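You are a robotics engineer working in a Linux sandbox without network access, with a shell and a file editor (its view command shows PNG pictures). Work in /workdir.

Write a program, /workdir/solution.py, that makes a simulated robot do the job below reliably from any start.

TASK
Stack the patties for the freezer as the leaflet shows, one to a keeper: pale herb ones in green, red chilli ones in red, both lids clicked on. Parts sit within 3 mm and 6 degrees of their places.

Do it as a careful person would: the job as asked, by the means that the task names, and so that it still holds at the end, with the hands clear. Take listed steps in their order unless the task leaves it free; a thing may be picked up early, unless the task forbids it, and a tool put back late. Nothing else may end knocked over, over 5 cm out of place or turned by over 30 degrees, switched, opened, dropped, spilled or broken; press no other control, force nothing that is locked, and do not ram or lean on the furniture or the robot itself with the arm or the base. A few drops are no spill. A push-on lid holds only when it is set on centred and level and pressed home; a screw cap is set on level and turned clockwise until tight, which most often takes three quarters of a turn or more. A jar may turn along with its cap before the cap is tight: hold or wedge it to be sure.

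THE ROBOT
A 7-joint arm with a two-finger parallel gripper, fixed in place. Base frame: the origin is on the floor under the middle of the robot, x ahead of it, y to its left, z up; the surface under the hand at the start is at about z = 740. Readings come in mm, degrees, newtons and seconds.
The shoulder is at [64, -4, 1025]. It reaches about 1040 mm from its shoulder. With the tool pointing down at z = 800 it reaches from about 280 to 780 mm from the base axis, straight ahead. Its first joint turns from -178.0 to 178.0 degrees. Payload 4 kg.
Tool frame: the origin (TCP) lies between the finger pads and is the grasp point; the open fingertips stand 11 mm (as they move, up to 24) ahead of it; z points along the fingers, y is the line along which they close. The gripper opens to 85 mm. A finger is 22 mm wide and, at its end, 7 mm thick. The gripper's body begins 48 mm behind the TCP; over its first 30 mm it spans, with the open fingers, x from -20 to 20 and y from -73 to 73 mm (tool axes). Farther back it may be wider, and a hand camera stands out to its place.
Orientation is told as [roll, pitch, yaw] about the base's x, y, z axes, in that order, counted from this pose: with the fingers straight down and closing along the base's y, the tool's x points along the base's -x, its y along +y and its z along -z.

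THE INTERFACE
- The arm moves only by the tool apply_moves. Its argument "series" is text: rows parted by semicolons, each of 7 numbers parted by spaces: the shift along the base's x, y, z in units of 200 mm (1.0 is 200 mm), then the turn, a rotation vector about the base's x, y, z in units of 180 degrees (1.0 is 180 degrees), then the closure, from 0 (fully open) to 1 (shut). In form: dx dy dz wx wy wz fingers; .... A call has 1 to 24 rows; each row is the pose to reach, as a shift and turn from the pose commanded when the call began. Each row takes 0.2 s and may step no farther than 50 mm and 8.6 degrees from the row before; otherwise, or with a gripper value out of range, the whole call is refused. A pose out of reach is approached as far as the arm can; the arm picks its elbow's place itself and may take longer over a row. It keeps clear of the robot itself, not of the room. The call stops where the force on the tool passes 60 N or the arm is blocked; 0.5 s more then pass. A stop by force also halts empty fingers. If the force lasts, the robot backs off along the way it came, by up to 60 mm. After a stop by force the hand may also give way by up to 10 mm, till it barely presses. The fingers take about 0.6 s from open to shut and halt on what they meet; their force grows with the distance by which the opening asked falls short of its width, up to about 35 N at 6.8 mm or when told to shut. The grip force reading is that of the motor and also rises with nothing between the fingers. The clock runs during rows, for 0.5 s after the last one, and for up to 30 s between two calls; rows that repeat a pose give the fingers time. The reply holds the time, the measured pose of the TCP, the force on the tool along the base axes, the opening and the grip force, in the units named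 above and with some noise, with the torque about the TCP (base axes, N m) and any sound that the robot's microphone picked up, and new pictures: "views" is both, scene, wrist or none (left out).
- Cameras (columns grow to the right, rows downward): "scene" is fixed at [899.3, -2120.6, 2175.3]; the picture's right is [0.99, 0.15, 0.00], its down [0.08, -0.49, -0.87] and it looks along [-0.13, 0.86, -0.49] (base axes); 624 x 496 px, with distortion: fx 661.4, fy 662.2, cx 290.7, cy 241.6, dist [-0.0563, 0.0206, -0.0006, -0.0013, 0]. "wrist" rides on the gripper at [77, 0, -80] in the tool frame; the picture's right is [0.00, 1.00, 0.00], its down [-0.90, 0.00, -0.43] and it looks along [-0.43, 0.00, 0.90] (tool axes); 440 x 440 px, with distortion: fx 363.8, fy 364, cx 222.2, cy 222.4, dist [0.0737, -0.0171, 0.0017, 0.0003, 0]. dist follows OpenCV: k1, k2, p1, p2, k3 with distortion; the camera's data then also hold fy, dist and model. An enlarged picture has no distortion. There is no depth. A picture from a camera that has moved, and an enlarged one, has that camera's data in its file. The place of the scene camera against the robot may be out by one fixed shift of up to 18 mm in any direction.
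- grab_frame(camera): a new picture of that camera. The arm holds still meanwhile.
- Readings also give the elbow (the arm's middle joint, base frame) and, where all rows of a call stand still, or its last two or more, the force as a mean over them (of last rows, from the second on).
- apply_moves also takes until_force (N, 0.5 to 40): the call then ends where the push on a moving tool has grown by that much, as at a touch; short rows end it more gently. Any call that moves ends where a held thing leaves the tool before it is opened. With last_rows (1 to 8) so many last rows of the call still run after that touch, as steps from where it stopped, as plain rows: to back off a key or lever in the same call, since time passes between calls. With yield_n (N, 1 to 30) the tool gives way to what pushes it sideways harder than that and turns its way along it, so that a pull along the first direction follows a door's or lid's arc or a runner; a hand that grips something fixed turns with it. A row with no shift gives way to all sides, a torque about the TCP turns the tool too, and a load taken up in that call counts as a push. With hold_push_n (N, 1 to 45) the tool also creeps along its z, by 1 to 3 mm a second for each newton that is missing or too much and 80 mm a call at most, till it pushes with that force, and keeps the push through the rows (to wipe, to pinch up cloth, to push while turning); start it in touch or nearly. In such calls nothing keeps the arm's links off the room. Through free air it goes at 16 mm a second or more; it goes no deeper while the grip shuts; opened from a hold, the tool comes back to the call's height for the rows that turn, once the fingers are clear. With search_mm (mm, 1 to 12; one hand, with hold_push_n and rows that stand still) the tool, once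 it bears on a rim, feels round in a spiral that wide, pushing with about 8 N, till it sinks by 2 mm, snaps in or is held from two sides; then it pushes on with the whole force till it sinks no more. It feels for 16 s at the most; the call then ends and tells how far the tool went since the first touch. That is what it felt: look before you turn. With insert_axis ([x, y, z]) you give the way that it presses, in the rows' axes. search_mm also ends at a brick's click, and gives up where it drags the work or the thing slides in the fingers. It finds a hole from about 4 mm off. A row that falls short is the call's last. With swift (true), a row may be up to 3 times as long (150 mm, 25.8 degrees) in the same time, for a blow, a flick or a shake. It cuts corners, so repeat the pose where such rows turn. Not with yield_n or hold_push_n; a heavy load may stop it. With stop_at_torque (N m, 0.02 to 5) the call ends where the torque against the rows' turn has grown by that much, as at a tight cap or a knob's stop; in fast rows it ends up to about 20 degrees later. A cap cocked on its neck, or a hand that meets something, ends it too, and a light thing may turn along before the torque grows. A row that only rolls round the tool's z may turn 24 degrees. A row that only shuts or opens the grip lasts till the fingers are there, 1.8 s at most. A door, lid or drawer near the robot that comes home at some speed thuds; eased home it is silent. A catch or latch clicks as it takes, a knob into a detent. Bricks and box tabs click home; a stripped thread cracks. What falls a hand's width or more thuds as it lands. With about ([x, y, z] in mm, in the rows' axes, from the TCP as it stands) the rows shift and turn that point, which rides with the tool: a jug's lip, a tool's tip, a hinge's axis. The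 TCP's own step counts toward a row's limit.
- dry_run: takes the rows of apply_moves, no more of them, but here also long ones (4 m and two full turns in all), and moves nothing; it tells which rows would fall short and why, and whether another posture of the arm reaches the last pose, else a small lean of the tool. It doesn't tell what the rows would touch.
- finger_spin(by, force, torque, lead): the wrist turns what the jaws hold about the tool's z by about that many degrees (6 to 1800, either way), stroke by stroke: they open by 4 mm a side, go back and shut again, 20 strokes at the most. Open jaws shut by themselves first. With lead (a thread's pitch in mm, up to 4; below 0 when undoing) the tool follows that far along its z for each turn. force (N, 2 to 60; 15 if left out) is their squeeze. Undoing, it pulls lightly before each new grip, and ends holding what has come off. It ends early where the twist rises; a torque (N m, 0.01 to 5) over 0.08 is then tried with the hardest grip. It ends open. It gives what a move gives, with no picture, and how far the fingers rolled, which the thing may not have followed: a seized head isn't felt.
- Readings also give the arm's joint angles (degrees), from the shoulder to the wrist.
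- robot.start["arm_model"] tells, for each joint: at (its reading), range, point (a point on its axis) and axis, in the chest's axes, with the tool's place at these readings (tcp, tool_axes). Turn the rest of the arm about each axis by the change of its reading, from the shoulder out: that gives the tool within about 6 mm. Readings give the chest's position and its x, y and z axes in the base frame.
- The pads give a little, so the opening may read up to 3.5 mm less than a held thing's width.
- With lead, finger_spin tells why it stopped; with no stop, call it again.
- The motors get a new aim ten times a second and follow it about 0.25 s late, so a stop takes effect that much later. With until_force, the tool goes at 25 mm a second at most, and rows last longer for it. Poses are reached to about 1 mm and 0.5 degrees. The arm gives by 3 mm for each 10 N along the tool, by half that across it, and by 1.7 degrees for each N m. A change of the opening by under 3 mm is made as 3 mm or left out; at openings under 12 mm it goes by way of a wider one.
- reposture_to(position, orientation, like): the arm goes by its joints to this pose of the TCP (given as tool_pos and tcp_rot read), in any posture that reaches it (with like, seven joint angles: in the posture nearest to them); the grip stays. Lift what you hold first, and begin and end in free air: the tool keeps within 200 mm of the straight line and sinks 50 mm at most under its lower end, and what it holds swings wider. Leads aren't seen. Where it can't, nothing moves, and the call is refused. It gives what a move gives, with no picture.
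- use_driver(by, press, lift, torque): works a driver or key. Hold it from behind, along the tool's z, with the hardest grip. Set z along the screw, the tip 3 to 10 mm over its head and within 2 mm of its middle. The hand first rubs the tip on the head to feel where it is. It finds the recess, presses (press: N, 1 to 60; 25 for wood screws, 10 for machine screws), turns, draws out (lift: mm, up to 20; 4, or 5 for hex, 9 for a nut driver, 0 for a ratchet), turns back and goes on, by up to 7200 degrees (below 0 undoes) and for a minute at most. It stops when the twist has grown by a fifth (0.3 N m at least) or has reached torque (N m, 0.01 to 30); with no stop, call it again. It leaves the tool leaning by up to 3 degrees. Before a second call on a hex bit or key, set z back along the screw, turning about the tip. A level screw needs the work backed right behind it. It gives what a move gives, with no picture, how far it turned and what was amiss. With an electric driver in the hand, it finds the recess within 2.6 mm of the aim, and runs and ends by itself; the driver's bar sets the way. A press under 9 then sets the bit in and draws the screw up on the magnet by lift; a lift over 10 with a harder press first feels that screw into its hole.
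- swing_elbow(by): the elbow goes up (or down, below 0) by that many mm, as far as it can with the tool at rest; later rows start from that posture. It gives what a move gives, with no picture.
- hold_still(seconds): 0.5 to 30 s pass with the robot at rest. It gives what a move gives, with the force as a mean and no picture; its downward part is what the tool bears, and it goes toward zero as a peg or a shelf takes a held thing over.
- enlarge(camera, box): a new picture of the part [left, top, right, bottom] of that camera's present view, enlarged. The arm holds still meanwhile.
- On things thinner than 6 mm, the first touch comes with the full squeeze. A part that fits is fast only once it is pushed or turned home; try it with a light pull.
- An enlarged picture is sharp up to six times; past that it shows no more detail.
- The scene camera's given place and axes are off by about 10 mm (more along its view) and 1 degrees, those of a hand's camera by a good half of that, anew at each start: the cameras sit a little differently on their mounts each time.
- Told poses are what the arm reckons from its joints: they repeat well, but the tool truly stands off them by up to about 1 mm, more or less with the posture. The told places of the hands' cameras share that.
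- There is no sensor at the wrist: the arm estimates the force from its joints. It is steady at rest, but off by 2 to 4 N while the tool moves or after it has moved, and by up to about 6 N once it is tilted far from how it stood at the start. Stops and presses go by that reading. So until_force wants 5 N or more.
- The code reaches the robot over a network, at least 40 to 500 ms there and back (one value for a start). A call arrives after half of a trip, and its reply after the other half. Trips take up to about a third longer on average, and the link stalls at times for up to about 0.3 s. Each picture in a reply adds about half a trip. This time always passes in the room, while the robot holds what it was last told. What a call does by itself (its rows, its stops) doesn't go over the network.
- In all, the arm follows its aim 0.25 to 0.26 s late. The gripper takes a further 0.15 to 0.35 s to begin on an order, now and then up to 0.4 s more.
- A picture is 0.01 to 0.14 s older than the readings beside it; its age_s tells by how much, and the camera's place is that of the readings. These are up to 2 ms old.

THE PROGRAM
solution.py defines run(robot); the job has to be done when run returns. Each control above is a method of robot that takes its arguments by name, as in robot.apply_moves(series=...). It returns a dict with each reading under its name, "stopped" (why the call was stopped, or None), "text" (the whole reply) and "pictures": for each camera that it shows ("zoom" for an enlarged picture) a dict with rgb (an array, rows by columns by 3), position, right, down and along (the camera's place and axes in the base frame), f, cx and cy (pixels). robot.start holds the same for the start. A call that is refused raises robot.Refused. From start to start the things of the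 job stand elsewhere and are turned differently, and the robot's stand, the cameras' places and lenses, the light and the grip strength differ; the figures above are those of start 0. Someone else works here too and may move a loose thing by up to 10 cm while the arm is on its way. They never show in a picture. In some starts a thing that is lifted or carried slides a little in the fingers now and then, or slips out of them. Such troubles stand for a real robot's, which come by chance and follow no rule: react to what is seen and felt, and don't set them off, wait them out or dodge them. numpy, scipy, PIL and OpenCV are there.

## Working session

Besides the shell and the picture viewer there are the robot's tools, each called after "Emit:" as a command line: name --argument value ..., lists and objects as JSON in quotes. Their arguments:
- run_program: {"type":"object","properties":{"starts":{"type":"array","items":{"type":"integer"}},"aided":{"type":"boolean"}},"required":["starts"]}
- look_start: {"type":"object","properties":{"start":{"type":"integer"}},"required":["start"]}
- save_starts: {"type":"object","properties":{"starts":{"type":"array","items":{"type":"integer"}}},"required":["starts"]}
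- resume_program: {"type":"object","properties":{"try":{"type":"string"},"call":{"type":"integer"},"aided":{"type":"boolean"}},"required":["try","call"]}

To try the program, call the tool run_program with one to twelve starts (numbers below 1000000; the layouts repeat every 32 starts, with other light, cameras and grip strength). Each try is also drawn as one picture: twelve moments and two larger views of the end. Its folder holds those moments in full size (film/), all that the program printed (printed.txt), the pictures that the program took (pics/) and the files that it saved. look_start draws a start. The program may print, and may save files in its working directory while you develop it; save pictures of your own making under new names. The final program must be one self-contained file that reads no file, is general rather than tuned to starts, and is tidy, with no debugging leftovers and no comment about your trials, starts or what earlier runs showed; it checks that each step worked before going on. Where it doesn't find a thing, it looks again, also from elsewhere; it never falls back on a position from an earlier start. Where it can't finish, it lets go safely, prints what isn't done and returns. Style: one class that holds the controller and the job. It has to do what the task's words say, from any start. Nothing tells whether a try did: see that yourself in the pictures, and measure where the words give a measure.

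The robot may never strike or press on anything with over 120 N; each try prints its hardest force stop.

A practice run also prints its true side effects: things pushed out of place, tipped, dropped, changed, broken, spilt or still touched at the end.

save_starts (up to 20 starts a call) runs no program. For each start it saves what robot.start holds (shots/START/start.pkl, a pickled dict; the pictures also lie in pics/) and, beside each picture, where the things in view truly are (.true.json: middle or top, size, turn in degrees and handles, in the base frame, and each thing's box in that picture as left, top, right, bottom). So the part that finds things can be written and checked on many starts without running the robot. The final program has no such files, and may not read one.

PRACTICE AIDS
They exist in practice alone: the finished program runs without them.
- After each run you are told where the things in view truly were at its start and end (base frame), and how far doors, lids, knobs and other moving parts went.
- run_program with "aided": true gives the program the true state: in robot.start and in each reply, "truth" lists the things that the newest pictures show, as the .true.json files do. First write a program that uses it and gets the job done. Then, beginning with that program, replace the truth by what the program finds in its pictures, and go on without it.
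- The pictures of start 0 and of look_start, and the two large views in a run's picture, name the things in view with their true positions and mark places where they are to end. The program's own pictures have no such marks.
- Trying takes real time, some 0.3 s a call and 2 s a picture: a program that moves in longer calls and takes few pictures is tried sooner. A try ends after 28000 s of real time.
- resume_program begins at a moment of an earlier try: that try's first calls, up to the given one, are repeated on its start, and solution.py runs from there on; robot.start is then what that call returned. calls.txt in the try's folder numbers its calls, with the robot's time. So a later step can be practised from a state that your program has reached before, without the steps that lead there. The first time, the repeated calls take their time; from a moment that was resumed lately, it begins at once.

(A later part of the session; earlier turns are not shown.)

```bash
cd /workdir && cat dev/build.sh && wc -l src/*.py && cat src/b_robot.py
```

```text
cd /workdir; cat src/a_vision.py src/b_robot.py > solution.py; [ "$1" = dev ] && cat dev/trace.py >> solution.py; python3 -c "import ast;ast.parse(open('/workdir/solution.py').read())"; wc -l solution.py
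  459 src/a_vision.py
  811 src/b_robot.py
 1270 total


# ---------------------------------------------------------------- the hand and the arm

SHOULDER = np.array([60.0, 0.0, 1025.0])
UPPER_ARM, FOREARM, HAND_LENGTH = 421.0, 314.0, 312.0  # the last from the wrist to the TCP
DOWNWARD = Rotation.from_matrix(np.diag([-1.0, 1.0, -1.0]))  # the tool's axes at zero roll, pitch and yaw
SURVEY_HEIGHT = 1120.0
HEADROOM = 18.0  # under a travelling hand; a load may slide down in the fingers
STATIONS = ([(400, angle) for angle in range(-45, 91, 45)] + [(540, angle) for angle in range(66, -90, -22)]
            + [(670, angle) for angle in range(-77, 100, 22)])  # radius and bearing, to look for the holder from
TURNS = (0, 17, -17, 34, -34, 51, -51, 68, -68, 85, -85)  # of the hand about the vertical, from facing outward
LEANS = np.arange(-30, 69, 2)  # of the fingers, from straight down toward the camera's side
OVERTURNED = 45  # a thing that slants more is stood up before it is used

# opening: to go round the thing; width: between the pads; depth: how far down they hold it.
GRIPS = {
    "keeper": Record(opening=74.0, width=60.0, depth=20.0, squeeze=55.0),
    "patty": Record(opening=63.0, width=50.0, depth=10.5, squeeze=49.4),
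    "lid": Record(opening=42.0, width=21.0, depth=13.0, squeeze=0.0),
}
NESTING = 6.0  # how deep a keeper's foot or a lid's plug goes into the rim below
PATTY_DEPTH = 8.0  # how far a patty's top lies under its keeper's rim
STEPS = ("keeper", "patty") * 3 + ("lid",)


def bearing(place):
    return np.degrees(np.arctan2(place[1], place[0] - SHOULDER[0]))


def polar(radius, angle, height):
    return SHOULDER * [1, 1, 0] + radius * direction(angle) + height * UP


def spin(angle):
    return Rotation.from_euler("z", angle, degrees=True)


def attitude(heading, lean=0.0):
    """The tool's axes with the camera on the side of heading and the fingers leaning that way."""
    return spin(heading + 180) * Rotation.from_euler("y", lean, degrees=True) * DOWNWARD


def reachable(position, axes):
    """Whether the arm takes this pose with its elbow up and no joint near its end."""
    fingers = axes.apply(UP)
    wrist = position - HAND_LENGTH * fingers - SHOULDER
    span = np.linalg.norm(wrist)
    if not 275 < span < 712 or np.hypot(*wrist[:2]) < 190:
        return False
    dip = np.arccos((span ** 2 + FOREARM ** 2 - UPPER_ARM ** 2) / (2 * span * FOREARM))
    forearm = Rotation.from_rotvec(dip * unit(np.cross(UP, wrist))).apply(wrist / span)
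    return forearm @ fingers > np.cos(np.radians(112))


def fingertip(opening):
    """How far the fingertips stand ahead of the TCP."""
    return np.interp(opening, [20, 40, 50, 60, 70, 85], [24, 22.4, 20.8, 19, 16.2, 11])


def finger_points(opening, spare=0.0):
    """Points on the two fingers, in the tool's frame."""
    section = np.array([(0, 0), (7, 0), (0, -18), (9, -18), (0, -37), (15, -37), (0, -55), (28, -55)])
    return [np.array([(x, side * (opening / 2 + y), fingertip(opening) + z + spare)
                      for x in (-11 - spare, 0, 11 + spare) for y, z in section]) for side in (-1, 1)]


def hand_points(opening):
    """Points on the fingers, the gripper's body, the camera and the wrist, in the tool's frame."""
    body = np.mgrid[-20:20:2j, -73:73:9j, -48:-48:1j].reshape(3, -1).T
    camera = np.mgrid[40:105:4j, -28:28:3j, -52:-52:1j].reshape(3, -1).T
    wrist = [48 * direction(np.arange(0, 360, 30)) - UP * back for back in (78, 130, 190, 250, 310)]
    return np.concatenate(finger_points(opening) + [body, camera] + wrist)


def grip_for(thing):
    """A lid is taken by its knob, but by its edge, like a keeper, when it lies overturned."""
    return GRIPS["keeper" if thing.kind == "lid" and slant(thing.axis) > OVERTURNED else thing.kind]


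def grasp_pose(thing, turn, lean):
    """The tool's pose for taking a thing with the hand turned and leaning so."""
    grip, axes = grip_for(thing), attitude(bearing(thing.top) + turn, lean)
    if slant(thing.axis) > OVERTURNED:
        _, start, end = max(SHAPES[thing.kind].blocks)
        return thing.top - thing.axis * (start + end) / 2 - axes.apply([0, 0, fingertip(grip.width) - 9]), axes
    slope = axes.inv().apply(thing.axis)[0]
    depth = grip.depth - (0 if thing.kind == "patty" else (11 - 7 * abs(slope)) * abs(slope))
    return thing.top - thing.axis * depth - axes.apply([-7 * slope, 0, fingertip(grip.width)]), axes


def best_lean(axis):
    """The hand's lean that brings an axis, given in the tool's frame, nearest to upright; also the slant left."""
    lean = LEANS[(direction(LEANS) @ [-axis[2], axis[0], 0]).argmax()]
    return lean, slant(attitude(0, lean).apply(axis))


def name(kind, colour):
    return f"{'herb' if colour == 'green' else 'chilli'} patty" if kind == "patty" else f"{colour} {kind}"


class PattyStacker:
    """The robot's controller and the job. A step that goes wrong raises RuntimeError."""

    def __init__(self, robot):
        self.robot = robot
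        self.reply = robot.start
        self.opening = 85.0
        self.mount = np.zeros(6)
        self.gains = np.ones(3)
        self.leaflet = None
        self.stacks = {}  # by colour: the middle of the uppermost rim
        self.rings = {}  # by colour: the middle of the holder's ring
        self.done = {colour: 0 for colour in COLOURS}
        self.plates = []
        self.things = []  # loose keepers, patties and lids
        self.spots = []  # places that are known to be on the table
        self.mishap = None  # where the hand was when something last went wrong
        self.held = None  # the thing in the hand, its pose in the tool's frame
        self.snapped = False  # whether the lid last taken has been heard to click

    # ------------------------------------------------------------ moving

    @property
    def position(self):
        return np.array(self.reply["tool_pos"], float)

    @property
    def axes(self):
        return Rotation.from_euler("xyz", self.reply["tcp_rot"], degrees=True) * DOWNWARD

    def send(self, rows, **options):
        """One call; each row is a shift and a turn from the pose last commanded."""
        series = ";".join(" ".join(f"{value:.6f}" for value in (*shift / 200, *turn / 180, 1 - self.opening / 85))
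                          for shift, turn in rows)
        self.reply = self.robot.apply_moves(series=series, **options)
        self.snapped |= "snap" in self.reply["text"]
        stopped = self.reply["stopped"]
        if stopped and "left the tool" in stopped:
            if self.held:
                self.held = None
                raise RuntimeError("it slipped out of the fingers")
        elif stopped and "until_force" not in options:
            raise RuntimeError(f"the arm stopped: {stopped}")

    def follow(self, poses, look=False):
        """Move through these poses, more gently with a load; with look, end with a picture."""
        stride, swing = (30, 6) if self.held else (45, 8)
        steps = [(self.position, self.axes)]
        for position, axes in poses:
            start, start_axes = steps[-1]
            turn = (axes * start_axes.inv()).as_rotvec(degrees=True)
            count = int(max(np.linalg.norm(position - start) / stride, np.linalg.norm(turn) / swing)) + 1
            steps += [(start + (position - start) * share,
                       Rotation.from_rotvec(turn * share, degrees=True) * start_axes)
                      for share in np.arange(1, count + 1) / count]
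        steps = steps[1:] + steps[-1:] * (2 if look else 1)
        while steps:
            batch, steps = steps[:18], steps[18:]
            self.send([(position - self.position, (axes * self.axes.inv()).as_rotvec(degrees=True))
                       for position, axes in batch], **({"views": "wrist"} if look and not steps else {}))
            if np.linalg.norm(batch[-1][0] - self.position) > 4:
                raise RuntimeError("the arm fell short of its aim")
        return self.view() if look else None

    def go(self, position, axes=None, look=False):
        return self.follow([(position, self.axes if axes is None else axes)], look)

    def rise(self, height, look=False):
        """Go straight up, as far as the arm reaches."""
        while height > 5 and not reachable(self.position + height * UP, self.axes):
            height -= 5
        return self.go(self.position + height * UP, look=look)

    def feel_down(self, depth, stride=4.0, force=7):
        """Go down by depth or until something is touched; tells whether it was."""
        count = int(max(depth, 0) / stride) + 1
        self.send([(-UP * depth * row / count, np.zeros(3)) for row in range(1, count + 1)], until_force=force)
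        return bool(self.reply["stopped"])

    def set_fingers(self, opening):
        self.opening = opening
        self.send([(np.zeros(3), np.zeros(3))])

    def unwind(self, angle):
        """Take the empty hand up and in at this bearing, with the elbow up and the wrist untwisted."""
        with suppress(RuntimeError):
            self.rise(SURVEY_HEIGHT - self.position[2])
        self.reply = self.robot.reposture_to(
            position=polar(400, angle, SURVEY_HEIGHT).tolist(), like=[angle, 10, 0, 80, 0, 90, 0],
            orientation=(attitude(angle) * DOWNWARD.inv()).as_euler("xyz", degrees=True).tolist())

    def travel(self, position, axes, look=False):
        """Go there round the robot's column, no higher than it takes to clear what is on the table."""
        joints = self.reply["joint angles"]
        if not self.held and (abs(joints[2]) > 65 or abs(joints[4]) > 80):
            self.unwind(bearing(self.position))
        start, shares = self.position, np.linspace(0, 1, 25)
        angles = np.linspace(bearing(start), bearing(position), len(shares))
        ends = Rotation.concatenate([spin(-angles[0]) * self.axes, spin(-angles[-1]) * axes])
        turns = [np.degrees(np.arctan2(side[0], -side[1])) for side in ends.apply([0, 1, 0])]
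        leaning = Slerp([0, 1], Rotation.concatenate([spin(-turn) * end for turn, end in zip(turns, ends)]))
        headings = angles + np.interp(shares, [0, 1], turns)
        attitudes = [spin(heading) * leaning(share) for heading, share in zip(headings, shares)]
        radii = np.linspace(apart(start, SHOULDER), apart(position, SHOULDER), len(shares))
        routes = []
        for detour in (0, 50, 100, 160, 230):
            bend = detour * np.minimum(1, 1.3 * np.sin(np.pi * shares))
            path = np.array([polar(*place) for place in
                             zip(radii - bend, angles, np.linspace(start[2], position[2], len(shares)))])
            gaps = [self.clearance(place, turn, 12, floor=TABLE + 36) for place, turn in zip(path, attitudes)]
            needed = path[:, 2] + np.maximum(HEADROOM - np.array(gaps), 0)
            path[:, 2] = (needed[None] - 0.5 * np.maximum(apart(path[:, None], path[None]) - 30, 0)).max(1)
            for place, turn, least in zip(path, attitudes, needed):
                while place[2] > least and not reachable(place, turn):
                    place[2] = max(place[2] - 10, least)
            blocked = sum(not reachable(place, turn) for place, turn in zip(path, attitudes))
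            over = self.held and any(apart(path, rim).min() < 55
                                     for colour, rim in self.stacks.items() if colour != self.held.colour)
            routes.append((300 * blocked + 60 * bool(over) + path[:, 2].max() + 0.1 * detour, path))
        path = min(routes, key=lambda route: route[0])[1]
        poses = [(path[0], attitudes[0])]
        for pose in zip(path[1:-1], attitudes[1:-1]):
            if np.linalg.norm(pose[0] - poses[-1][0]) > 20 or (pose[1] * poses[-1][1].inv()).magnitude() > 0.08:
                poses.append(pose)
        return self.follow(poses + [(path[-1], axes), (position, axes)], look)

    # ------------------------------------------------------------ what stands where

    def on_holder(self, points, margin):
        if not self.stacks:
            return np.zeros(np.shape(points)[:-1], bool)
        green, red = (self.stacks[colour] * [1, 1, 0] for colour in COLOURS)
        along, offset = unit(red - green), points - (green + red) / 2
        return ((abs(offset @ along) < HOLDER.length / 2 + margin)
                & (abs(offset @ np.cross(UP, along) + HOLDER.ring_offset) < HOLDER.width / 2 + margin))

    def support(self, place):
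        """The height of the surface on which a thing there stands."""
        for plate in self.plates:
            if apart(place, plate.top) < SHAPES["plate"].radius:
                return TABLE + np.interp(apart(place, plate.top), [50, 90], [5, 11])
        return HOLDER.top if self.on_holder(place, 0) else TABLE

    def skyline(self, points, margin, ignore=None):
        """For each point, the height of the tallest thing within margin of it."""
        heights = [np.where(self.on_holder(points, margin), HOLDER.top, TABLE)]
        for plate in self.plates:
            distance = apart(points, plate.top)
            heights.append((TABLE + np.interp(distance + margin, [72, 93], [5, 13]))
                           * (distance < SHAPES["plate"].radius + margin))
        for colour, rim in self.stacks.items():
            lid = SHAPES["lid"].height - NESTING if self.done[colour] == len(STEPS) else 0
            heights.append((rim[2] + lid) * (apart(points, rim) < SHAPES["ring"].radius + margin))
        for thing in self.things:
            if thing is not ignore:
                shape, tilt = SHAPES[thing.kind], np.hypot(*thing.axis[:2])
                highest = middle(thing)[2] + shape.height / 2 * abs(thing.axis[2]) + shape.radius * tilt
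                heights.append(highest * (apart(points, middle(thing)) < shape.radius + 5 * tilt + margin))
        if self.leaflet:
            offset, room = points - self.leaflet.foot, margin + 15
            back = offset @ direction(self.leaflet.facing) + room
            over = abs(offset @ direction(self.leaflet.facing + 90)) < LEAFLET.width / 2 + room
            heights.append((TABLE + LEAFLET.height * np.clip(back / LEAFLET.depth, 0, 1))
                           * (over & (back < LEAFLET.depth + 2 * room)))
        return np.max(heights, 0)

    def clearance(self, position, axes, margin, opening=None, ignore=None, loaded=True, floor=TABLE):
        """The least gap under the hand and its load in this pose."""
        points = hand_points(opening or max(self.opening, self.reply["grip_width"]))
        if self.held and loaded:
            shape = SHAPES[self.held.kind]
            points = np.concatenate([points, cylinder(self.held.top, self.held.axis, shape.radius, shape.height)])
        points = position + axes.apply(points)
        return (points[:, 2] - np.maximum(self.skyline(points, margin, ignore), floor)).min()
< truncated lines 281-519 >
...ening)
        raise RuntimeError("the fingers get no hold on it")

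    def pick(self, kind, colour):
        """Take such a thing and lift it; tells whether it is held so that it can be stacked."""
        thing = self.approach(kind, colour)
        grip, self.snapped = grip_for(thing), False
        if kind == "patty":
            self.grip_softly()
        else:
            self.set_fingers(grip.squeeze)
            if abs(self.reply["grip_width"] - grip.width) > 2.5:
                raise RuntimeError("the fingers closed to the wrong width")
        freedom = (5, 5, 0, 0, 0, 0) if slant(thing.axis) < 1 else (4, 4, 2, 8, 8, 8)
        gripped = fit([self.look()], kind, colour, thing.top, thing.axis, freedom)
        if gripped.match < 0.55:
            raise RuntimeError("it is not between the fingers")
        self.forget(thing)
        top, axis = self.axes.inv().apply([gripped.top - self.position, gripped.axis])
        self.held = Record(kind=kind, colour=colour, grip=grip, top=top, axis=unit(axis * [1, 0, 1]))
        self.check_held(self.rise(25, look=True))
        tolerated = 4 if kind == "lid" else OVERTURNED  # the fingers do not level a lid by its knob
        return slant(thing.axis) <= tolerated and self.deliverable(colour, self.held.axis)

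    def check_held(self, view):
        """Measure how the thing sits in the fingers now; tells whether it has slid."""
        held = self.held
        if self.reply["grip_width"] < held.grip.width - 4:
            self.held = None
            raise RuntimeError("it has gone from the fingers")
        top, axis = self.position + self.axes.apply(held.top), self.axes.apply(held.axis)
        frame, tilt = self.axes.as_matrix(), 4 if held.kind == "patty" else 14
        still = fit([view], held.kind, held.colour, top, axis, (0.8, 0.5, 1.2, 0, 1, 0), frame)
        slid = max((fit([view], held.kind, held.colour, top - sag * UP, axis, (8, 0.5, 8, 0, tilt, 0), frame)
                    for sag in (0, held.grip.depth - 8)), key=lambda thing: thing.score)
        if max(still.match, slid.match) < 0.55:
            raise RuntimeError("it is no longer held properly")
        if slid.score < (1.7 if held.kind == "patty" else 1.35) * still.score:
            return False
        held.top, held.axis = self.axes.inv().apply([slid.top - self.position, slid.axis])
        return True

    # ------------------------------------------------------------ setting down

    def carry_pose(self, place, turn):
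        """The tool's pose that holds the load level with the middle of its underside at place."""
        axes = attitude(bearing(place) + turn)
        axes = upright(axes.apply(self.held.axis)).inv() * axes
        return place + SHAPES[self.held.kind].height * UP - axes.apply(self.held.top), axes

    def viewpoint(self, rim, turn):
        """Where the load has to be for the camera to see the rim past it."""
        return rim + 22 * UP - 62 * direction(bearing(rim) + turn)

    def plan_delivery(self, rim):
        """The hand's turn at the stack that leaves most room, and the extra height needed to wait there."""
        options = []
        for turn in TURNS:
            seated, waiting = self.carry_pose(rim, turn), self.carry_pose(self.viewpoint(rim, turn), turn)
            if reachable(*seated) and reachable(*waiting) and reachable(seated[0] + 40 * UP, seated[1]):
                lift = max(0, HEADROOM - self.clearance(*waiting, 8))
                room = self.clearance(seated[0] + 22 * UP, seated[1], 12, self.held.grip.opening, loaded=False)
                over = any(0 < apart(other, rim) and apart(other, self.viewpoint(rim, turn)) < 75
                           for other in self.stacks.values())
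                options.append((lift + 10 * max(0, 20 - room) + 15 * over + abs(turn) / 10, turn, lift))
        if not options:
            raise RuntimeError("the stack is out of reach")
        return min(options)[1:]

    def sight_rim(self, view, colour, reach):
        """Measure the uppermost rim of a stack anew; tells how far it has moved, or None if it is not there."""
        rim, kind = self.stacks[colour], "rim" if self.done[colour] else "ring"
        for place in [rim] + candidates(view, kind, colour, rim[2], rim, reach):
            found = fit([view], kind, colour, place)
            if found.seen > 0.45 and found.match > 0.63 and tint_share(view, kind, colour, found.top) > 0.6:
                self.stacks[colour] = np.array([*found.top[:2], rim[2]])
                return apart(found.top, rim)
        return None

    def find_stacks(self):
        """Look for both stacks from farther off, in case the holder has been moved."""
        for colour in COLOURS:
            if self.done[colour] < len(STEPS):
                self.sight_rim(self.look_at(self.stacks[colour], 300), colour, 130)

    def line_up(self):
        """Bring the load to just above its stack; gives the hand's turn there."""
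        colour = self.held.colour
        for _ in range(5):
            turn, lift = self.plan_delivery(self.stacks[colour])
            view = self.travel(*self.carry_pose(self.viewpoint(self.stacks[colour], turn) + lift * UP, turn), look=True)
            self.check_held(view)
            moved = self.sight_rim(view, colour, 50)
            if moved is None:
                self.find_stacks()
            elif moved < 4:
                over = self.stacks[colour]
                self.check_held(self.follow([self.carry_pose(over + (22 + lift) * UP, turn),
                                             self.carry_pose(over + 10 * UP, turn)], look=True))
                return turn
        raise RuntimeError("the stack's rim was not found")

    def underside(self):
        held = self.held
        return self.position + self.axes.apply(held.top - held.axis * SHAPES[held.kind].height)

    def seat(self):
        """Lower a keeper or lid until it has gone into the rim below."""
        for attempt, nudge in enumerate(((0, 0, 0), (0, 0, 0), (1.2, 0, 0), (-0.6, 1, 0), (-0.6, -1, 0))):
            turn = self.line_up()
            rim = self.stacks[self.held.colour]
            for _ in range(2):
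                self.go(*self.carry_pose(rim + nudge + 3 * UP, turn))
            self.feel_down(NESTING + 9, stride=1.0, force=10 if attempt else 6)
            self.check_held(self.look())
            if self.underside()[2] < rim[2] - 2:
                return
            self.rise(20)
        raise RuntimeError("it does not go into the rim")

    def click(self):
        """Press the lid harder and harder until it is heard to snap home; tells whether it did."""
        start, depth = self.position[2], 0.0
        while not self.snapped and depth < 40 and self.reply["contact_force"][2] < 50:
            self.send([(-UP * row, np.zeros(3)) for row in (1.5, 3.0)])
            depth += 3
        self.send([(UP * (depth - (start - self.position[2])), np.zeros(3))])
        return self.snapped

    def lower_patty(self):
        """Dip the patty into its keeper until the fingers, which do not fit inside, are just over the rim."""
        for _ in range(3):
            turn = self.line_up()
            rim = self.stacks[self.held.colour]
            position, axes = self.carry_pose(rim + 3 * UP, turn)
            for _ in range(2):
                self.go(position, axes)
            lowest = min((position + axes.apply(finger))[:, 2].min() for finger in finger_points(GRIPS["patty"].width))
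            self.feel_down(lowest - rim[2] - 1.5, stride=1.5, force=6)
            if not self.check_held(self.look()):
                return
            self.rise(20)

    def release(self):
        opening, self.held = self.held.grip.opening, None
        self.set_fingers(opening)

    def stand_on_table(self):
        """Set the load down on a free spot within easy reach, as nearly upright as the hand can turn it."""
        held, options = self.held, []
        lean, outline = best_lean(held.axis)[0], hull(held)
        for spot in self.spots:
            room = sum(self.skyline(spot, margin) == TABLE for margin in (45, 60, 80))
            for turn in TURNS[::2] if room else ():
                axes = attitude(bearing(spot) + turn, lean)
                position = spot - axes.apply(middle(held)) * [1, 1, 0] - axes.apply(outline)[:, 2].min() * UP
                if (reachable(position, axes) and reachable(position + 80 * UP, axes)
                        and self.clearance(position, axes, 20, held.grip.opening, loaded=False) > 1):
                    cost = apart(spot, self.position) / 3 + 2 * max(abs(apart(spot, SHOULDER) - 560), 100) + abs(turn)
                    options.append((cost - 150 * room, len(options), position, axes))
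        if not options:
            raise RuntimeError("there is no free spot on the table")
        position, axes = min(options)[2:]
        self.travel(position + 25 * UP, axes)
        self.go(position + 6 * UP, axes)
        self.feel_down(5.5 if held.kind == "patty" else 12, stride=1.5, force=6)
        self.mishap = self.position
        self.release()
        self.unwind(bearing(self.position))

    def clear_hand(self):
        """Leave the hand empty and free."""
        self.mishap = self.position
        if self.held:
            try:
                self.stand_on_table()
                return
            except (RuntimeError, self.robot.Refused):
                if self.held:
                    self.feel_down(min(self.clearance(self.position, self.axes, 0) - 1, 90))
        self.held = None
        self.set_fingers(min(self.reply["grip_width"] + 14, 85))
        self.unwind(bearing(self.position))

    def pinch(self, place, width, turn, force):
        """Close the fingertips to this width at place and open them again, which centres what is between them.

        force is the touch that ends their way down.
        """
        leans = [lean for lean in range(0, 43, 6) if reachable(place + 60 * UP, attitude(bearing(place), lean))]
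        axes = attitude(bearing(place) + turn, min(leans, default=42))
        tips = axes.apply(np.concatenate(finger_points(width)))
        position = place - axes.apply([0, 0, fingertip(width)]) * [1, 1, 0] - tips[:, 2].min() * UP
        if reachable(position, axes) and self.clearance(position, axes, 3, 85) > 1:
            self.opening = 85.0
            self.travel(position + 35 * UP, axes)
            if not self.feel_down(35, force=force):
                for _ in range(3):
                    self.go(position, axes)
                self.set_fingers(width)
                self.set_fingers(85)
            self.rise(35)

    def centre_patty(self, colour):
        """Pinch just over the rim from three sides, so that a patty caught on it drops in."""
        for turn in (0, 60, -60):
            self.pinch(self.stacks[colour] + 2 * UP, 54, turn, force=5)

    def centre_keeper(self, colour):
        """Bring the uppermost keeper right over its ring, or the play at each rim would add up."""
        rim, ring, grip = self.stacks[colour], self.rings[colour], GRIPS["keeper"]
        if apart(rim, ring) < 4:  # otherwise the holder has been moved since the ring was measured
            for turn in (-45, 45):
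                self.pinch(np.array([*ring[:2], rim[2] - grip.depth]), grip.squeeze, turn, force=11)

    # ------------------------------------------------------------ the job

    def in_place(self, view, kind, colour):
        """Whether the picture shows such a thing sitting properly on top of its stack."""
        rim = self.stacks[colour]
        if kind == "patty":
            edge = fit([view], "rim", colour, rim)
            patty = fit([view], kind, colour, edge.top - PATTY_DEPTH * UP)
            rim_free = convincing(edge) and tint_share(view, "rim", colour, edge.top) > 0.85
            return rim_free and apart(patty.top, edge.top) < 4 and tint_share(view, kind, colour, patty.top) > 0.4
        top = rim + (SHAPES[kind].height - NESTING) * UP
        found = fit([view], kind, colour, top, freedom=(2.5, 2.5, 1.5, 0, 0, 0))
        askew = fit([view], kind, colour, top, freedom=(4, 4, 6, 8, 8, 0))
        if not convincing(found) or askew.score > 1.2 * found.score:
            return False
        if kind == "keeper":
            self.stacks[colour] = np.array([*found.top[:2], top[2]])
        return kind == "keeper" or self.snapped

    def arrived(self, kind, colour):
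        """After trouble, look at the stack from above: the thing may have ended up in its place."""
        rim = self.stacks[colour]
        for turn in (0, 40, -40):
            view = self.look_at(rim, 200, turn)
            if self.in_place(view, kind, colour):
                return True
            caught = kind == "patty" and tint_share(view, kind, colour, rim + 15 * UP) > 0.4
            if caught:
                self.centre_patty(colour)
        if caught:
            raise RuntimeError("it is caught in the keeper's mouth")
        return False

    def stack(self, kind, colour):
        """Take such a thing and set it on its stack."""
        for _ in range(5):
            if self.pick(kind, colour):
                break
            self.stand_on_table()
        else:
            raise RuntimeError("no grip on it suits the stack")
        if kind == "patty":
            self.lower_patty()
        else:
            self.seat()
        if kind == "lid" and not self.click():
            raise RuntimeError("it did not click")
        self.release()
        if not self.in_place(self.rise(65, look=True), kind, colour):
            raise RuntimeError("it does not sit properly")

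    def add(self, kind, colour):
        """Put one more thing on a stack, trying again where it fails."""
        for attempt in range(10):
            try:
                if attempt:
                    self.clear_hand()
                if not (attempt and self.arrived(kind, colour)):
                    self.stack(kind, colour)
                if kind == "patty":
                    self.centre_keeper(colour)
                return
            except (RuntimeError, self.robot.Refused) as trouble:
                print(f"{name(kind, colour)}: {trouble}")
        raise RuntimeError(f"gave up on the {name(kind, colour)}")

    def work(self):
        try:
            self.survey()
            for kind in STEPS:
                for colour in COLOURS:
                    self.add(kind, colour)
                    self.done[colour] += 1
            print("Both stacks are filled and closed.")
        except (RuntimeError, LookupError, self.robot.Refused) as trouble:
            missing = [name(kind, colour) for colour in COLOURS for kind in STEPS[self.done[colour]:]]
            print(f"Stopped: {trouble}. Not stacked: {', '.join(missing)}.")
        with suppress(RuntimeError, self.robot.Refused):
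            self.clear_hand()


def run(robot):
    PattyStacker(robot).work()
```

```bash
cd /workdir && sed -n 280,520p src/b_robot.py
```

```text
        fingers = [self.position + self.axes.apply(finger) for finger in finger_points(self.reply["grip_width"], 1)]
        return make_view(self.reply["pictures"]["wrist"], self.mount, self.gains, fingers)

    def look(self):
        return self.go(self.position, look=True)

    def look_at(self, target, distance, turn=0, lean=20, aside=0.0):
        """A picture with target a little above its middle, or aside, and at about this distance."""
        sight = unit(np.array([-0.33, aside, 0.94]))
        for further in range(0, 200, 40):
            for outward in range(0, 41, 8):
                tip = Rotation.from_rotvec(direction(bearing(target) - 90) * outward, degrees=True)
                for share in (1, 0.5, 0):
                    axes = tip * attitude(bearing(target) + turn, lean * share)
                    position = target - axes.apply(sight * (distance + further) + [77, 0, -80])
                    if reachable(position, axes) and self.clearance(position, axes, 15) > 15:
                        return self.travel(position, axes, look=True)
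        raise RuntimeError("there is no place to look from")

    def look_down(self, radius, angle):
        return self.go(polar(radius, angle, SURVEY_HEIGHT), attitude(angle, 29), look=True)

    def observe(self, view):
        """Bring the lists of plates and loose things up to date from one picture."""
        hide(view, leaflet_face(self.leaflet))
        for colour, rim in self.stacks.items():
            if self.done[colour]:
                hide(view, cylinder(rim, UP, 36, rim[2] - HOLDER.top))
        drop = view.origin[2] - TABLE
        centre, reach = view.origin + view.axes[:, 2] * drop / -view.axes[2, 2], 0.85 * drop
        for plate in find(view, "plate", None, centre, reach, lambda place: TABLE):
            twins = [other for other in self.plates if apart(other.top, plate.top) < 150]
            if not twins or plate.seen > twins[0].seen or apart(plate.top, twins[0].top) > 12:
                self.plates = [other for other in self.plates if apart(other.top, plate.top) >= 150] + [plate]
        known = [thing for thing in self.things if not in_full_view(view, thing) or self.still_there(view, thing)]
        seen = [thing for kind in GRIPS for colour in COLOURS
                for thing in find(view, kind, colour, centre, reach, self.support)
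                if apart(thing.top, self.stacks[colour]) < 650 and not self.on_holder(thing.top, 10)]
        self.things = likeliest(known + [thing for thing in likeliest(seen) if thing.seen > 0.8])

    def still_there(self, view, thing):
        """Measure a listed thing anew; tells whether it is there."""
        now = fit([view], thing.kind, thing.colour, thing.top, thing.axis, NEARBY)
        if min(now.seen, now.match) < 0.62 or tint_share(view, thing.kind, thing.colour, now.top, now.axis) < 0.3:
            return False
        thing.top = now.top
        return True

    def loose(self, kind, colour):
        return [thing for thing in self.things if (thing.kind, thing.colour) == (kind, colour)]

    def forget(self, thing):
        self.things = [other for other in self.things if other is not thing]

    def survey(self):
        """Find the holder and the leaflet, calibrate the camera on the rings, and list the things."""
        self.unwind(0.0)
        self.set_fingers(85)
        views, sightings = [], []
        for radius, angle in STATIONS:
            if sightings and radius > 400:
                break
            view = self.look_down(radius, angle)
            views.append(view)
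            sightings += [(view, ring) for ring in find_rings(view, polar(radius + 100, angle, 0), 350, 14)]
        if not sightings:
            raise RuntimeError("the holder was not found")
        self.mount, rings, _ = solve_mount(sightings, self.gains)
        holder = rings.mean(0)
        views += [self.look_down(620, bearing(holder) + turn) for turn in (32, 0, -32)]
        self.gains = white_balance(views[-3:])
        for view in views:
            develop(view, self.mount, self.gains)
        self.leaflet = find_leaflet(views)
        sightings += [(view, ring) for view in views[-3:] for ring in find_rings(view, holder, 150, 0)]
        self.calibrate(holder, sightings)
        for view in views:
            develop(view, self.mount, self.gains)
        self.leaflet = find_leaflet(views)
        for view in views + views:
            self.observe(view)
        places = [thing.top * [1, 1, 0] + TABLE * UP for thing in self.things]
        self.spots = [(one + other) / 2 for index, one in enumerate(places) for other in places[index:]]
        self.rings = {colour: self.plumb(colour) for colour in COLOURS}

    def calibrate(self, holder, sightings):
        """Look at the rings from several sides and work out how the camera sits on its mount."""
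        for _ in range(3):
            for viewpoint in ((300, -70, 10, 0.15), (230, 0, 5), (300, 70, 10, -0.15), (240, 20, 25)):
                view = self.look_at(holder, *viewpoint)
                sightings += [(view, ring) for ring in find_rings(view, holder, 180, 14)]
            if len(sightings) < 6:
                continue
            mount, rings, misfit = solve_mount(sightings, self.gains)
            if misfit < 2.5:
                self.mount, self.stacks = mount, dict(zip(COLOURS, rings))
                return
            holder, sightings = np.mean([ring.top for _, ring in sightings[-2:]], 0), []
        raise RuntimeError("the pictures of the holder do not agree")

    def plumb(self, colour):
        """A ring's exact middle: with the hand right over it, the errors of two opposite views cancel."""
        ring = self.stacks[colour]
        for turns in ((-90, 90), (-120, 60), (-60, 120)):
            poses = [(ring + 60 * UP, attitude(bearing(ring) + turn)) for turn in turns]
            if all(reachable(*pose) and self.clearance(*pose, 10) > 10 for pose in poses):
                fits = [fit([self.travel(*pose, look=True)], "ring", colour, ring, freedom=NEARBY) for pose in poses]
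                if all(map(convincing, fits)):
                    return (fits[0].top + fits[1].top) / 2
        return ring

    def examine(self, spot, kind, colour):
        """Look at a spot from three sides for such a thing lying in any pose, and list it."""
        spot = np.array([*spot[:2], self.skyline(spot, 20) + 10])
        views = [self.look_at(spot, 270, turn, lean) for turn, lean in ((-70, -10), (70, -10), (0, 25))]
        found = poses_near(views, kind, colour, spot, lambda points: self.skyline(points, -8))
        self.things = likeliest(self.things + found[:1])

    def search(self, kind, colour):
        """Look round until such a thing is listed; after a mishap, until all that are still to be stacked are."""
        wanted = 1 if self.mishap is None else STEPS[self.done[colour]:].count(kind)
        places = [polar(radius, bearing(self.stacks[colour]) + turn, TABLE)
                  for radius in (400, 720, 560, 840) for turn in (0, 25, -25, 50, -50)]
        examined = []
        if self.mishap is not None:
            places = sorted(places + [np.array([*self.mishap[:2], TABLE])], key=lambda place: apart(place, self.mishap))
        for place in places:
            if len(self.loose(kind, colour)) >= wanted:
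                break
            view = self.look_at(place, 400)
            self.observe(view)
            for thing in self.things:
                hide(view, cylinder(thing.top, thing.axis, SHAPES[thing.kind].radius + 2, SHAPES[thing.kind].height))
            spots = [spot for spot in patches(view, kind, colour)
                     if apart(spot, self.stacks[colour]) < 650 and not self.on_holder(spot, 0)]
            if self.mishap is not None:
                spots = sorted(spots + [self.mishap], key=lambda spot: apart(spot, self.mishap))
            for spot in spots:
                if len(self.loose(kind, colour)) < wanted and all(apart(spot, other) > 60 for other in examined):
                    examined.append(spot)
                    self.examine(spot, kind, colour)
        self.mishap = None
        if not self.loose(kind, colour):
            raise LookupError(f"no {name(kind, colour)} was found")

    # ------------------------------------------------------------ picking up

    def deliverable(self, colour, axis):
        """Whether a thing held with this axis, in the tool's frame, can be taken straight to its stack."""
        rim, lean = self.stacks[colour], best_lean(axis)[0]
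        return -15 < lean < 45 and any(reachable(rim + 85 * UP, attitude(bearing(rim) + turn, lean))
                                       for turn in (0, 51))

    def plan_grasp(self, thing):
        """The turn and lean of the hand that leave most room and suit where the thing is to go."""
        options = []
        for turn in range(-150, 151, 10) if slant(thing.axis) > 8 else TURNS:
            if abs(thing.axis @ direction(bearing(thing.top) + turn + 90)) > 0.14:
                continue
            for lean in LEANS[::3]:
                position, axes = grasp_pose(thing, turn, lean)
                if not (reachable(position, axes) and reachable(position + 55 * UP, axes)):
                    continue
                room = sum(self.clearance(position, axes, margin, grip_for(thing).opening, thing) > 0.8
                           for margin in (0, 2, 4, 7, 11))
                axis = axes.inv().apply(thing.axis)
                righted, left = best_lean(axis)
                if slant(thing.axis) > OVERTURNED:
                    cost = 3 * left + abs(lean) / 3 + abs(righted) / 3
                else:
                    cost = 3 * left + max(righted, -2 * righted) + abs(turn * lean) / 25
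                    cost += 0 if self.deliverable(thing.colour, axis) else 80
                if room:
                    options.append((cost + (90, 50, 25, 8, 0)[room - 1] + abs(turn) / 12, turn, lean))
        if not options:
            raise RuntimeError("the fingers cannot get at it")
        return min(options)[1:]

    def hover(self, thing, height):
        """Bring the open fingers to this height over where they will take the thing; gives the grasp and a picture."""
        grasp, self.opening = self.plan_grasp(thing), grip_for(thing).opening
        position, axes = grasp_pose(thing, *grasp)
        return grasp, self.travel(position + height * UP, axes, look=True)

    def descend_on(self, thing, overview):
        """Lower the open fingers round a thing; tells whether it was there and nothing was in their way."""
        grasp, view = self.hover(thing, 50)
        free = fit([view, overview], thing.kind, thing.colour, thing.top, thing.axis, ANY_POSE)
        askew = abs(middle(free) - middle(thing))[2] > 3 or slant(free.axis) > (10 if thing.kind == "patty" else 4)
        if thing.views == 1 and (askew or not convincing(free)) or not self.still_there(view, thing):
            return False
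        position, axes = grasp_pose(thing, *grasp)
        height = 45 if slant(thing.axis) > 8 else grip_for(thing).depth + 8
        if self.still_there(self.go(position + height * UP, axes, look=True), thing):
            position, axes = grasp_pose(thing, *grasp)
            self.go(np.array([*position[:2], self.position[2]]), axes)
            for force in (7, 11):  # in some postures the arm's own friction reads as a light touch
                if not self.feel_down(self.position[2] - position[2], force=force):
                    return True
        self.rise(50)
        return False

    def approach(self, kind, colour):
        """Bring the open fingers round such a thing; it may be moved meanwhile, so keep looking."""
        place, doubted = self.stacks[colour], []
        for _ in range(8):
            self.search(kind, colour)
            thing = min(self.loose(kind, colour), key=lambda thing: apart(thing.top, place) - 10 * slant(thing.axis))
            self.opening, self.mishap, place = 85.0, thing.top, thing.top
            overview = self.look_at(place, 240)
            self.observe(deepcopy(overview))
            thing = min(self.loose(kind, colour), key=lambda thing: apart(thing.top, place), default=None)
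            if thing and apart(thing.top, place) < 60:
                if self.descend_on(thing, overview):
                    self.mishap = None
                    return thing
                self.forget(thing)
                if any(apart(thing.top, other) < 20 for other in doubted):
                    self.examine(thing.top, kind, colour)
                doubted.append(thing.top)
        raise RuntimeError("it could not be approached")

    def grip_softly(self):
        """Close on a patty just enough to hold it: any further, and the jaws squeeze with a force that dents."""
        squeeze = GRIPS["patty"].squeeze
        for attempt in range(30):
            self.set_fingers(squeeze)
            force = self.reply["finger_force"]
            self.reply = self.robot.hold_still(seconds=0.5)
            force = (force + self.reply["finger_force"]) / 2
            if max(0.75 - 0.05 * attempt, 0.5) < force < 8:
                return
            if force < 0.3 and attempt > 7:
                squeeze -= 0.25
            self.set_fingers(GRIPS["patty"].opening)
        raise RuntimeError("the fingers get no hold on it")

    def pick(self, kind, colour):
        """Take such a thing and lift it; tells whether it is held so that it can be stacked."""
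        thing = self.approach(kind, colour)
        grip, self.snapped = grip_for(thing), False
```

```bash
cd /workdir && cat dev/exp_grip.py; cat dev/t47.py; cat dev/t45.py; cat dev/trace.py; cat dev/t40.py; cat dev/sum.sh
```

```text
# ---- experiment: where the hard squeeze sets in
def _work(self):
    self.survey(); out=[]
    for n,patty in enumerate([t for t in self.things if t.kind=='patty']):
        try:
            self.opening=85.0; ov=self.look_at(patty.top,240)
            if not self.descend_on(patty,ov): continue
            t=min([t for t in self.reply['truth'] if t['name'].endswith(' patty')],key=lambda t:apart(t['centre'],self.position))
            rel=(t['yaw']-self.reply['tcp_rot'][2]-(11.25 if n%3==2 else 0)+11.25)%22.5-11.25
            tip=self.position+self.axes.apply([0,0,fingertip(50)])
            self.go(tip+spin(rel).apply(self.position-tip),spin(rel)*self.axes)
            L=[]
            for ask in np.arange(51.0,47.5,-0.12):
                self.set_fingers(ask); a=(self.reply['grip_width'],self.reply['finger_force'])
                self.reply=self.robot.hold_still(seconds=0.5); L.append((ask,*a,self.reply['grip_width'],self.reply['finger_force']))
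                self.set_fingers(63.0)
                if max(L[-1][2],L[-1][4])>6: break
            out.append((patty.colour,n%3==2,round(self.reply['tcp_rot'][1]),L)); self.rise(60)
        except RuntimeError as e: _b.print(e); self.unwind(bearing(self.position))
    pickle.dump(out,open('exp.pkl','wb'))
PattyStacker.work=_work
import pickle,glob,sys,numpy as np
for f in sorted(glob.glob('/workdir/runs/%s*/exp.pkl'%sys.argv[1])):
    print(f.split('/')[-2])
    for c,flat,lean,L in pickle.load(open(f,'rb')):
        s=''; last=None
        for ask,w,f1,w2,f2 in L:
            key=(w2,(f1+f2)/2>0.4,f1>6)
            if key!=last or ask==L[-2][0]: s+=' %.2f:%.1f/%.1f'%(ask,w2,(f1+f2)/2 if f1<6 else f1)
            last=key
        print(' ',c[0],'flat' if flat else 'corn',lean,s)
"""every closing on a patty in the recorded runs"""
import sys,glob,pickle,numpy as np
rows=[]
for f in sorted(glob.glob('/workdir/runs/*/trace.pkl')):
    run=f.split('/')[-2]; log=pickle.load(open(f,'rb')); prev=None
    for i in range(1,len(log)-1):
        k,kw,r=log[i]
        if k!='apply_moves' or ';' in kw['series']: continue
        v=[float(x) for x in kw['series'].split()]; ask=85*(1-v[6])
        if any(v[:6]) or not 40<ask<53.5 or log[i-1][2]['grip_width']<ask+3: continue
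        T=[t for t in log[i-1][2].get('truth') or [] if t['name'].endswith(' patty') and np.linalg.norm(np.subtract(t['centre'],r['tool_pos']))<35]
        if not T: continue
        n=log[i+1][2]
        rows.append(dict(run=run,i=i,ask=round(ask,2),w=r['grip_width'],f=r['finger_force'],w2=n['grip_width'],f2=n['finger_force'],k2=log[i+1][0],dt=r['time']-log[i-1][2]['time'],name=T[0]['name'],rel=T[0]['yaw']-r['tcp_rot'][2],tilt=T[0]['tilt'],lean=r['tcp_rot'][1],c=T[0]['centre'],first=prev is None or i-prev>4,w0=log[i-1][2]['grip_width'])); prev=i
pickle.dump(rows,open('/tmp/t45.pkl','wb'))
print(len(rows))
for a in sorted({r['ask'] for r in rows}):
    X=[r for r in rows if r['ask']==a]; g=lambda k:np.array([r[k] for r in X])
    print(a,len(X),'first',g('first').sum(),'w',np.percentile(g('w'),[0,10,50,90,100]).round(1),'f',np.percentile(g('f'),[0,10,50,90,100]).round(1),'hard',(g('f')>5).sum(),'dt',np.percentile(g('dt'),[10,50,90]).round(2))
for r in rows:
    if r['f']>4 or r['f2']>4: print(r['run'],r['i'],r['ask'],r['w'],r['f'],r['w2'],r['f2'],r['name'],'rel %.0f lean %.0f dt %.2f'%(r['rel']%180,r['lean'],r['dt']))


# ---- development recorder
import pickle, time as _time
_real_run = run
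def _slim(r):
    r=dict(r)
    if r.get('pictures'): r['pictures']={c:{k:v for k,v in p.items() if k!='rgb'} for c,p in r['pictures'].items()}
    return r
class _Rec:
    def __init__(s, robot):
        s.r=robot; s.start=robot.start; s.Refused=robot.Refused; s.log=[('start',{},_slim(robot.start))]; s.notes=[]
    def __getattr__(s, k):
        def f(**kw):
            r=getattr(s.r,k)(**kw); s.log.append((k,kw,_slim(r)))
            if k=='reposture_to': _note('UNWIND',s.log[-2][2]['tool_pos'],[round(j) for j in s.log[-2][2]['joint angles']],[round(j) for j in r['joint angles']],r['elbow'])
            if r.get('stopped') and 'until_force' not in kw or 'heard' in r.get('text',''): _note('EVENT',r.get('stopped'),[l for l in r['text'].split('\n') if 'heard' in l],r['tool_pos'],r['contact_force'])
            return r
        return f
_REC=None
def _note(*a):
    _REC.notes.append('%4d t%5.0f '%(len(_REC.log)-1,_REC.log[-1][2].get('time',0))+' '.join(str(x) for x in a))
def _fmt(x):
    if isinstance(x,np.ndarray): return str(np.round(x,1).tolist())
    if isinstance(x,float): return '%.2f'%x
    if isinstance(x,Record):
        if hasattr(x,'kind'): return '<%s %s %s tilt%.0f%s>'%(x.colour,x.kind,_fmt(x.top),slant(x.axis),' m%.2f s%.2f'%(x.match,x.seen) if hasattr(x,'match') else '')
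        return '<>'
    if isinstance(x,(tuple,list)): return '('+','.join(_fmt(y) for y in x)+')'
    return str(x)
def _wrap(n,extra=None):
    g=getattr(PattyStacker,n,None)
    if g is None: return
    def f(self,*a,**k):
        try: r=g(self,*a,**k)
        except Exception as e: _note(n,'RAISED',repr(e)[:150]); raise
        _note(n,_fmt(a),'->',_fmt(r),extra(self) if extra else ''); return r
    setattr(PattyStacker,n,f)
def _truth(self):
    h=self.held; t=[t for t in self.reply.get('truth') or [] if t['name']==name(h.kind,h.colour)]
    if not t: return ''
    c=self.position+self.axes.apply(h.top-h.axis*SHAPES[h.kind].height/2); t=min(t,key=lambda t:np.linalg.norm(c-t['centre']))
    return 'err '+_fmt(c-t['centre'])+' tilt %.0f/%d'%(slant(self.axes.apply(h.axis)),t['tilt'])
for _n in ('plan_grasp','plan_delivery','sight_rim','in_place','click','find_stacks','stand_on_table','clear_hand','centre_patty','arrived','pick'): _wrap(_n)
def _near(self,t):
    T=[x for x in self.reply.get('truth') or [] if x['name']==name(t.kind,t.colour)]
    if not T: return ''
    x=min(T,key=lambda x:np.linalg.norm(middle(t)-x['centre'])); return 'err %s tilt %.0f/%s'%(_fmt(middle(t)-x['centre']),slant(t.axis),x.get('tilt'))
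_ap=PattyStacker.approach
def _ap2(self,*a):
    t=_ap(self,*a); _note('approach',_fmt(t),_near(self,t)); return t
PattyStacker.approach=_ap2
_st=PattyStacker.still_there
def _st2(self,v,t):
    r=_st(self,v,t)
    if not r: _note('not there',_fmt(t))
    return r
PattyStacker.still_there=_st2
_se=PattyStacker.search
def _se2(self,*a):
    n=len(_REC.log); _se(self,*a)
    if len(_REC.log)>n: _note('search',a,'calls',len(_REC.log)-n,' '.join(_fmt(t) for t in self.loose(*a)))
PattyStacker.search=_se2
_ex=PattyStacker.examine
def _ex2(self,*a):
    o=list(self.things); _ex(self,*a); _note('examine',_fmt(a),' '.join(_fmt(t)+_near(self,t) for t in self.things if not any(t is x for x in o)))
PattyStacker.examine=_ex2
import builtins as _b
def print(*a): _b.print(*a); _note('PRINT',*a)
_wrap('check_held',lambda s:'w%.1f f%.1f '%(s.reply['grip_width'],s.reply['finger_force'])+_truth(s))
_wrap('seat',lambda s:'depth %.1f'%(s.underside()[2]-s.stacks[s.held.colour][2]))
_wrap('grip_softly',lambda s:'asked %.2f f%.1f'%(s.opening,s.reply['finger_force']))
_wrap('calibrate',lambda s:_fmt(s.mount)+_fmt(list(s.stacks.values())))
_wrap('survey',lambda s:' '.join(_fmt(t) for t in s.plates+s.things)+' leaflet %s %.0f'%(_fmt(s.leaflet.foot),s.leaflet.facing)+_fmt(s.gains))
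_wrap('add',lambda s:'elbow %s joints %s'%(s.reply['elbow'],[round(j) for j in s.reply['joint angles']]))
_wrap('plumb')
_sf=PattyStacker.set_fingers
_pi=PattyStacker.pinch
def _pi2(self,place,width,turn,force):
    n=len(_REC.log); _pi(self,place,width,turn,force)
    L=[r for _,_,r in _REC.log[n:]]; v=self.look()
    T=[t['centre'] for t in self.reply.get('truth') or [] if 'holder' not in t['name'] and apart(t['centre'],place)<8]
    _note('pinch',_fmt(place),turn,[(_fmt((np.array(r['tool_pos'])-place)[:2]),r['grip_width']) for r in L[-7:-1]],L[-3]['contact_force'] if len(L)>3 else None,sorted(T,key=lambda c:c[2]))
if hasattr(PattyStacker,'pinch'): PattyStacker.pinch=_pi2
_ch=PattyStacker.check_held
def _ch2(self,*a,**k):
    h=self.held; _REC.log[-1][2]['held']=dict(kind=h.kind,colour=h.colour,top=h.top.copy(),axis=h.axis.copy(),mount=self.mount,gains=self.gains,stacks=dict(self.stacks))
    return _ch(self,*a,**k)
PattyStacker.check_held=_ch2
def run(robot):
    global _REC
    _REC=_Rec(robot)
    try: _real_run(_REC)
    finally:
        open('notes.txt','w').write('\n'.join(_REC.notes)+'\n')
        pickle.dump(_REC.log,open('trace.pkl','wb'))
"""final offsets of all parts from ring middles and from the keeper beneath (aided runs)"""
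import sys,glob,pickle,numpy as np
def ends(f):
    log=pickle.load(open(f,'rb')); last={}; H=[]
    for i,(_,_,r) in enumerate(log):
        for t in r.get('truth') or []:
            z=t['centre'][2]; n=t['name']; c='green' if n.split()[0] in('green','herb') else 'red'
            if n=='keeper holder': last['h']=t; H.append(t['centre'][:2]+[t['yaw']]); continue
            if 'h' not in last or np.hypot(*np.subtract(t['centre'],last['h']['centre'])[:2])>62: continue
            if 'keeper' in n and z in(770,800,830): last[c,'k',int(z-770)//30]=t
            if 'patty' in n and 'plate' not in n:
                for l in range(3):
                    if abs(z-770.5-30*l)<=2: last[c,'p',l]=t
    return last,np.array(H),log
if __name__=='__main__':
  rows=[]
  for f in sorted(glob.glob('/workdir/runs/*/trace.pkl')):
    run=f.split('/')[-2]
    if not any(run.startswith(a) for a in sys.argv[1:]): continue
    last,Hs,_=ends(f)
    if len(last)<13: continue
    h=last['h']; a=np.radians(h['yaw']); u=np.array([np.cos(a),np.sin(a)]); w=np.array([-u[1],u[0]])
    for c,s in(('green',-1),('red',1)):
        ring=np.array(h['centre'][:2])+55*s*u+8*w
        rad=ring-[60,0]; rad/=np.linalg.norm(rad); F=np.array([rad,[-rad[1],rad[0]]]).T
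        rows.append((run,c,*[np.array([np.array(last[c,k,l]['centre'][:2])-ring for l in range(3)])@F for k in 'kp'],[last[c,'p',l]['tilt'] for l in range(3)],np.ptp(Hs,axis=0),[last[c,'p',l]['centre'][2] for l in range(3)]))
  K=np.array([r[2] for r in rows]); P=np.array([r[3] for r in rows]); print(len(rows))
  for n,X in(('keeper-ring',K),('keeper step',np.diff(K,axis=1)),('patty-ring',P),('patty-keeper',P-K)):
    N=np.linalg.norm(X,axis=2); print(n,'mean',X.mean(0).round(2).tolist(),'sd',X.std(0).round(2).tolist(),'\n    dist 50/90/100',np.percentile(N,[50,90,100],axis=0).round(1).tolist(),'share>3',(N>3).mean(0).round(2))
  print('patty tilt max',np.max([r[4] for r in rows],0),'z',np.min([r[6] for r in rows],0),np.max([r[6] for r in rows],0),'holder moved',np.max([r[5] for r in rows],0))
cd /workdir/runs; for d in $1_start*; do echo "== $d $(tail -1 $d/printed.txt)"; grep -h "not there\|search\|examine\|EVENT\|RAISED\|PRINT\|check_held (<>) -> True\|find_stacks\|stand_on\|centre_patty\|-> None$" $d/notes.txt | grep -v "heard: snap\|Both stacks" | cut -c1-${2:-200} | head -${3:-30}; done
```

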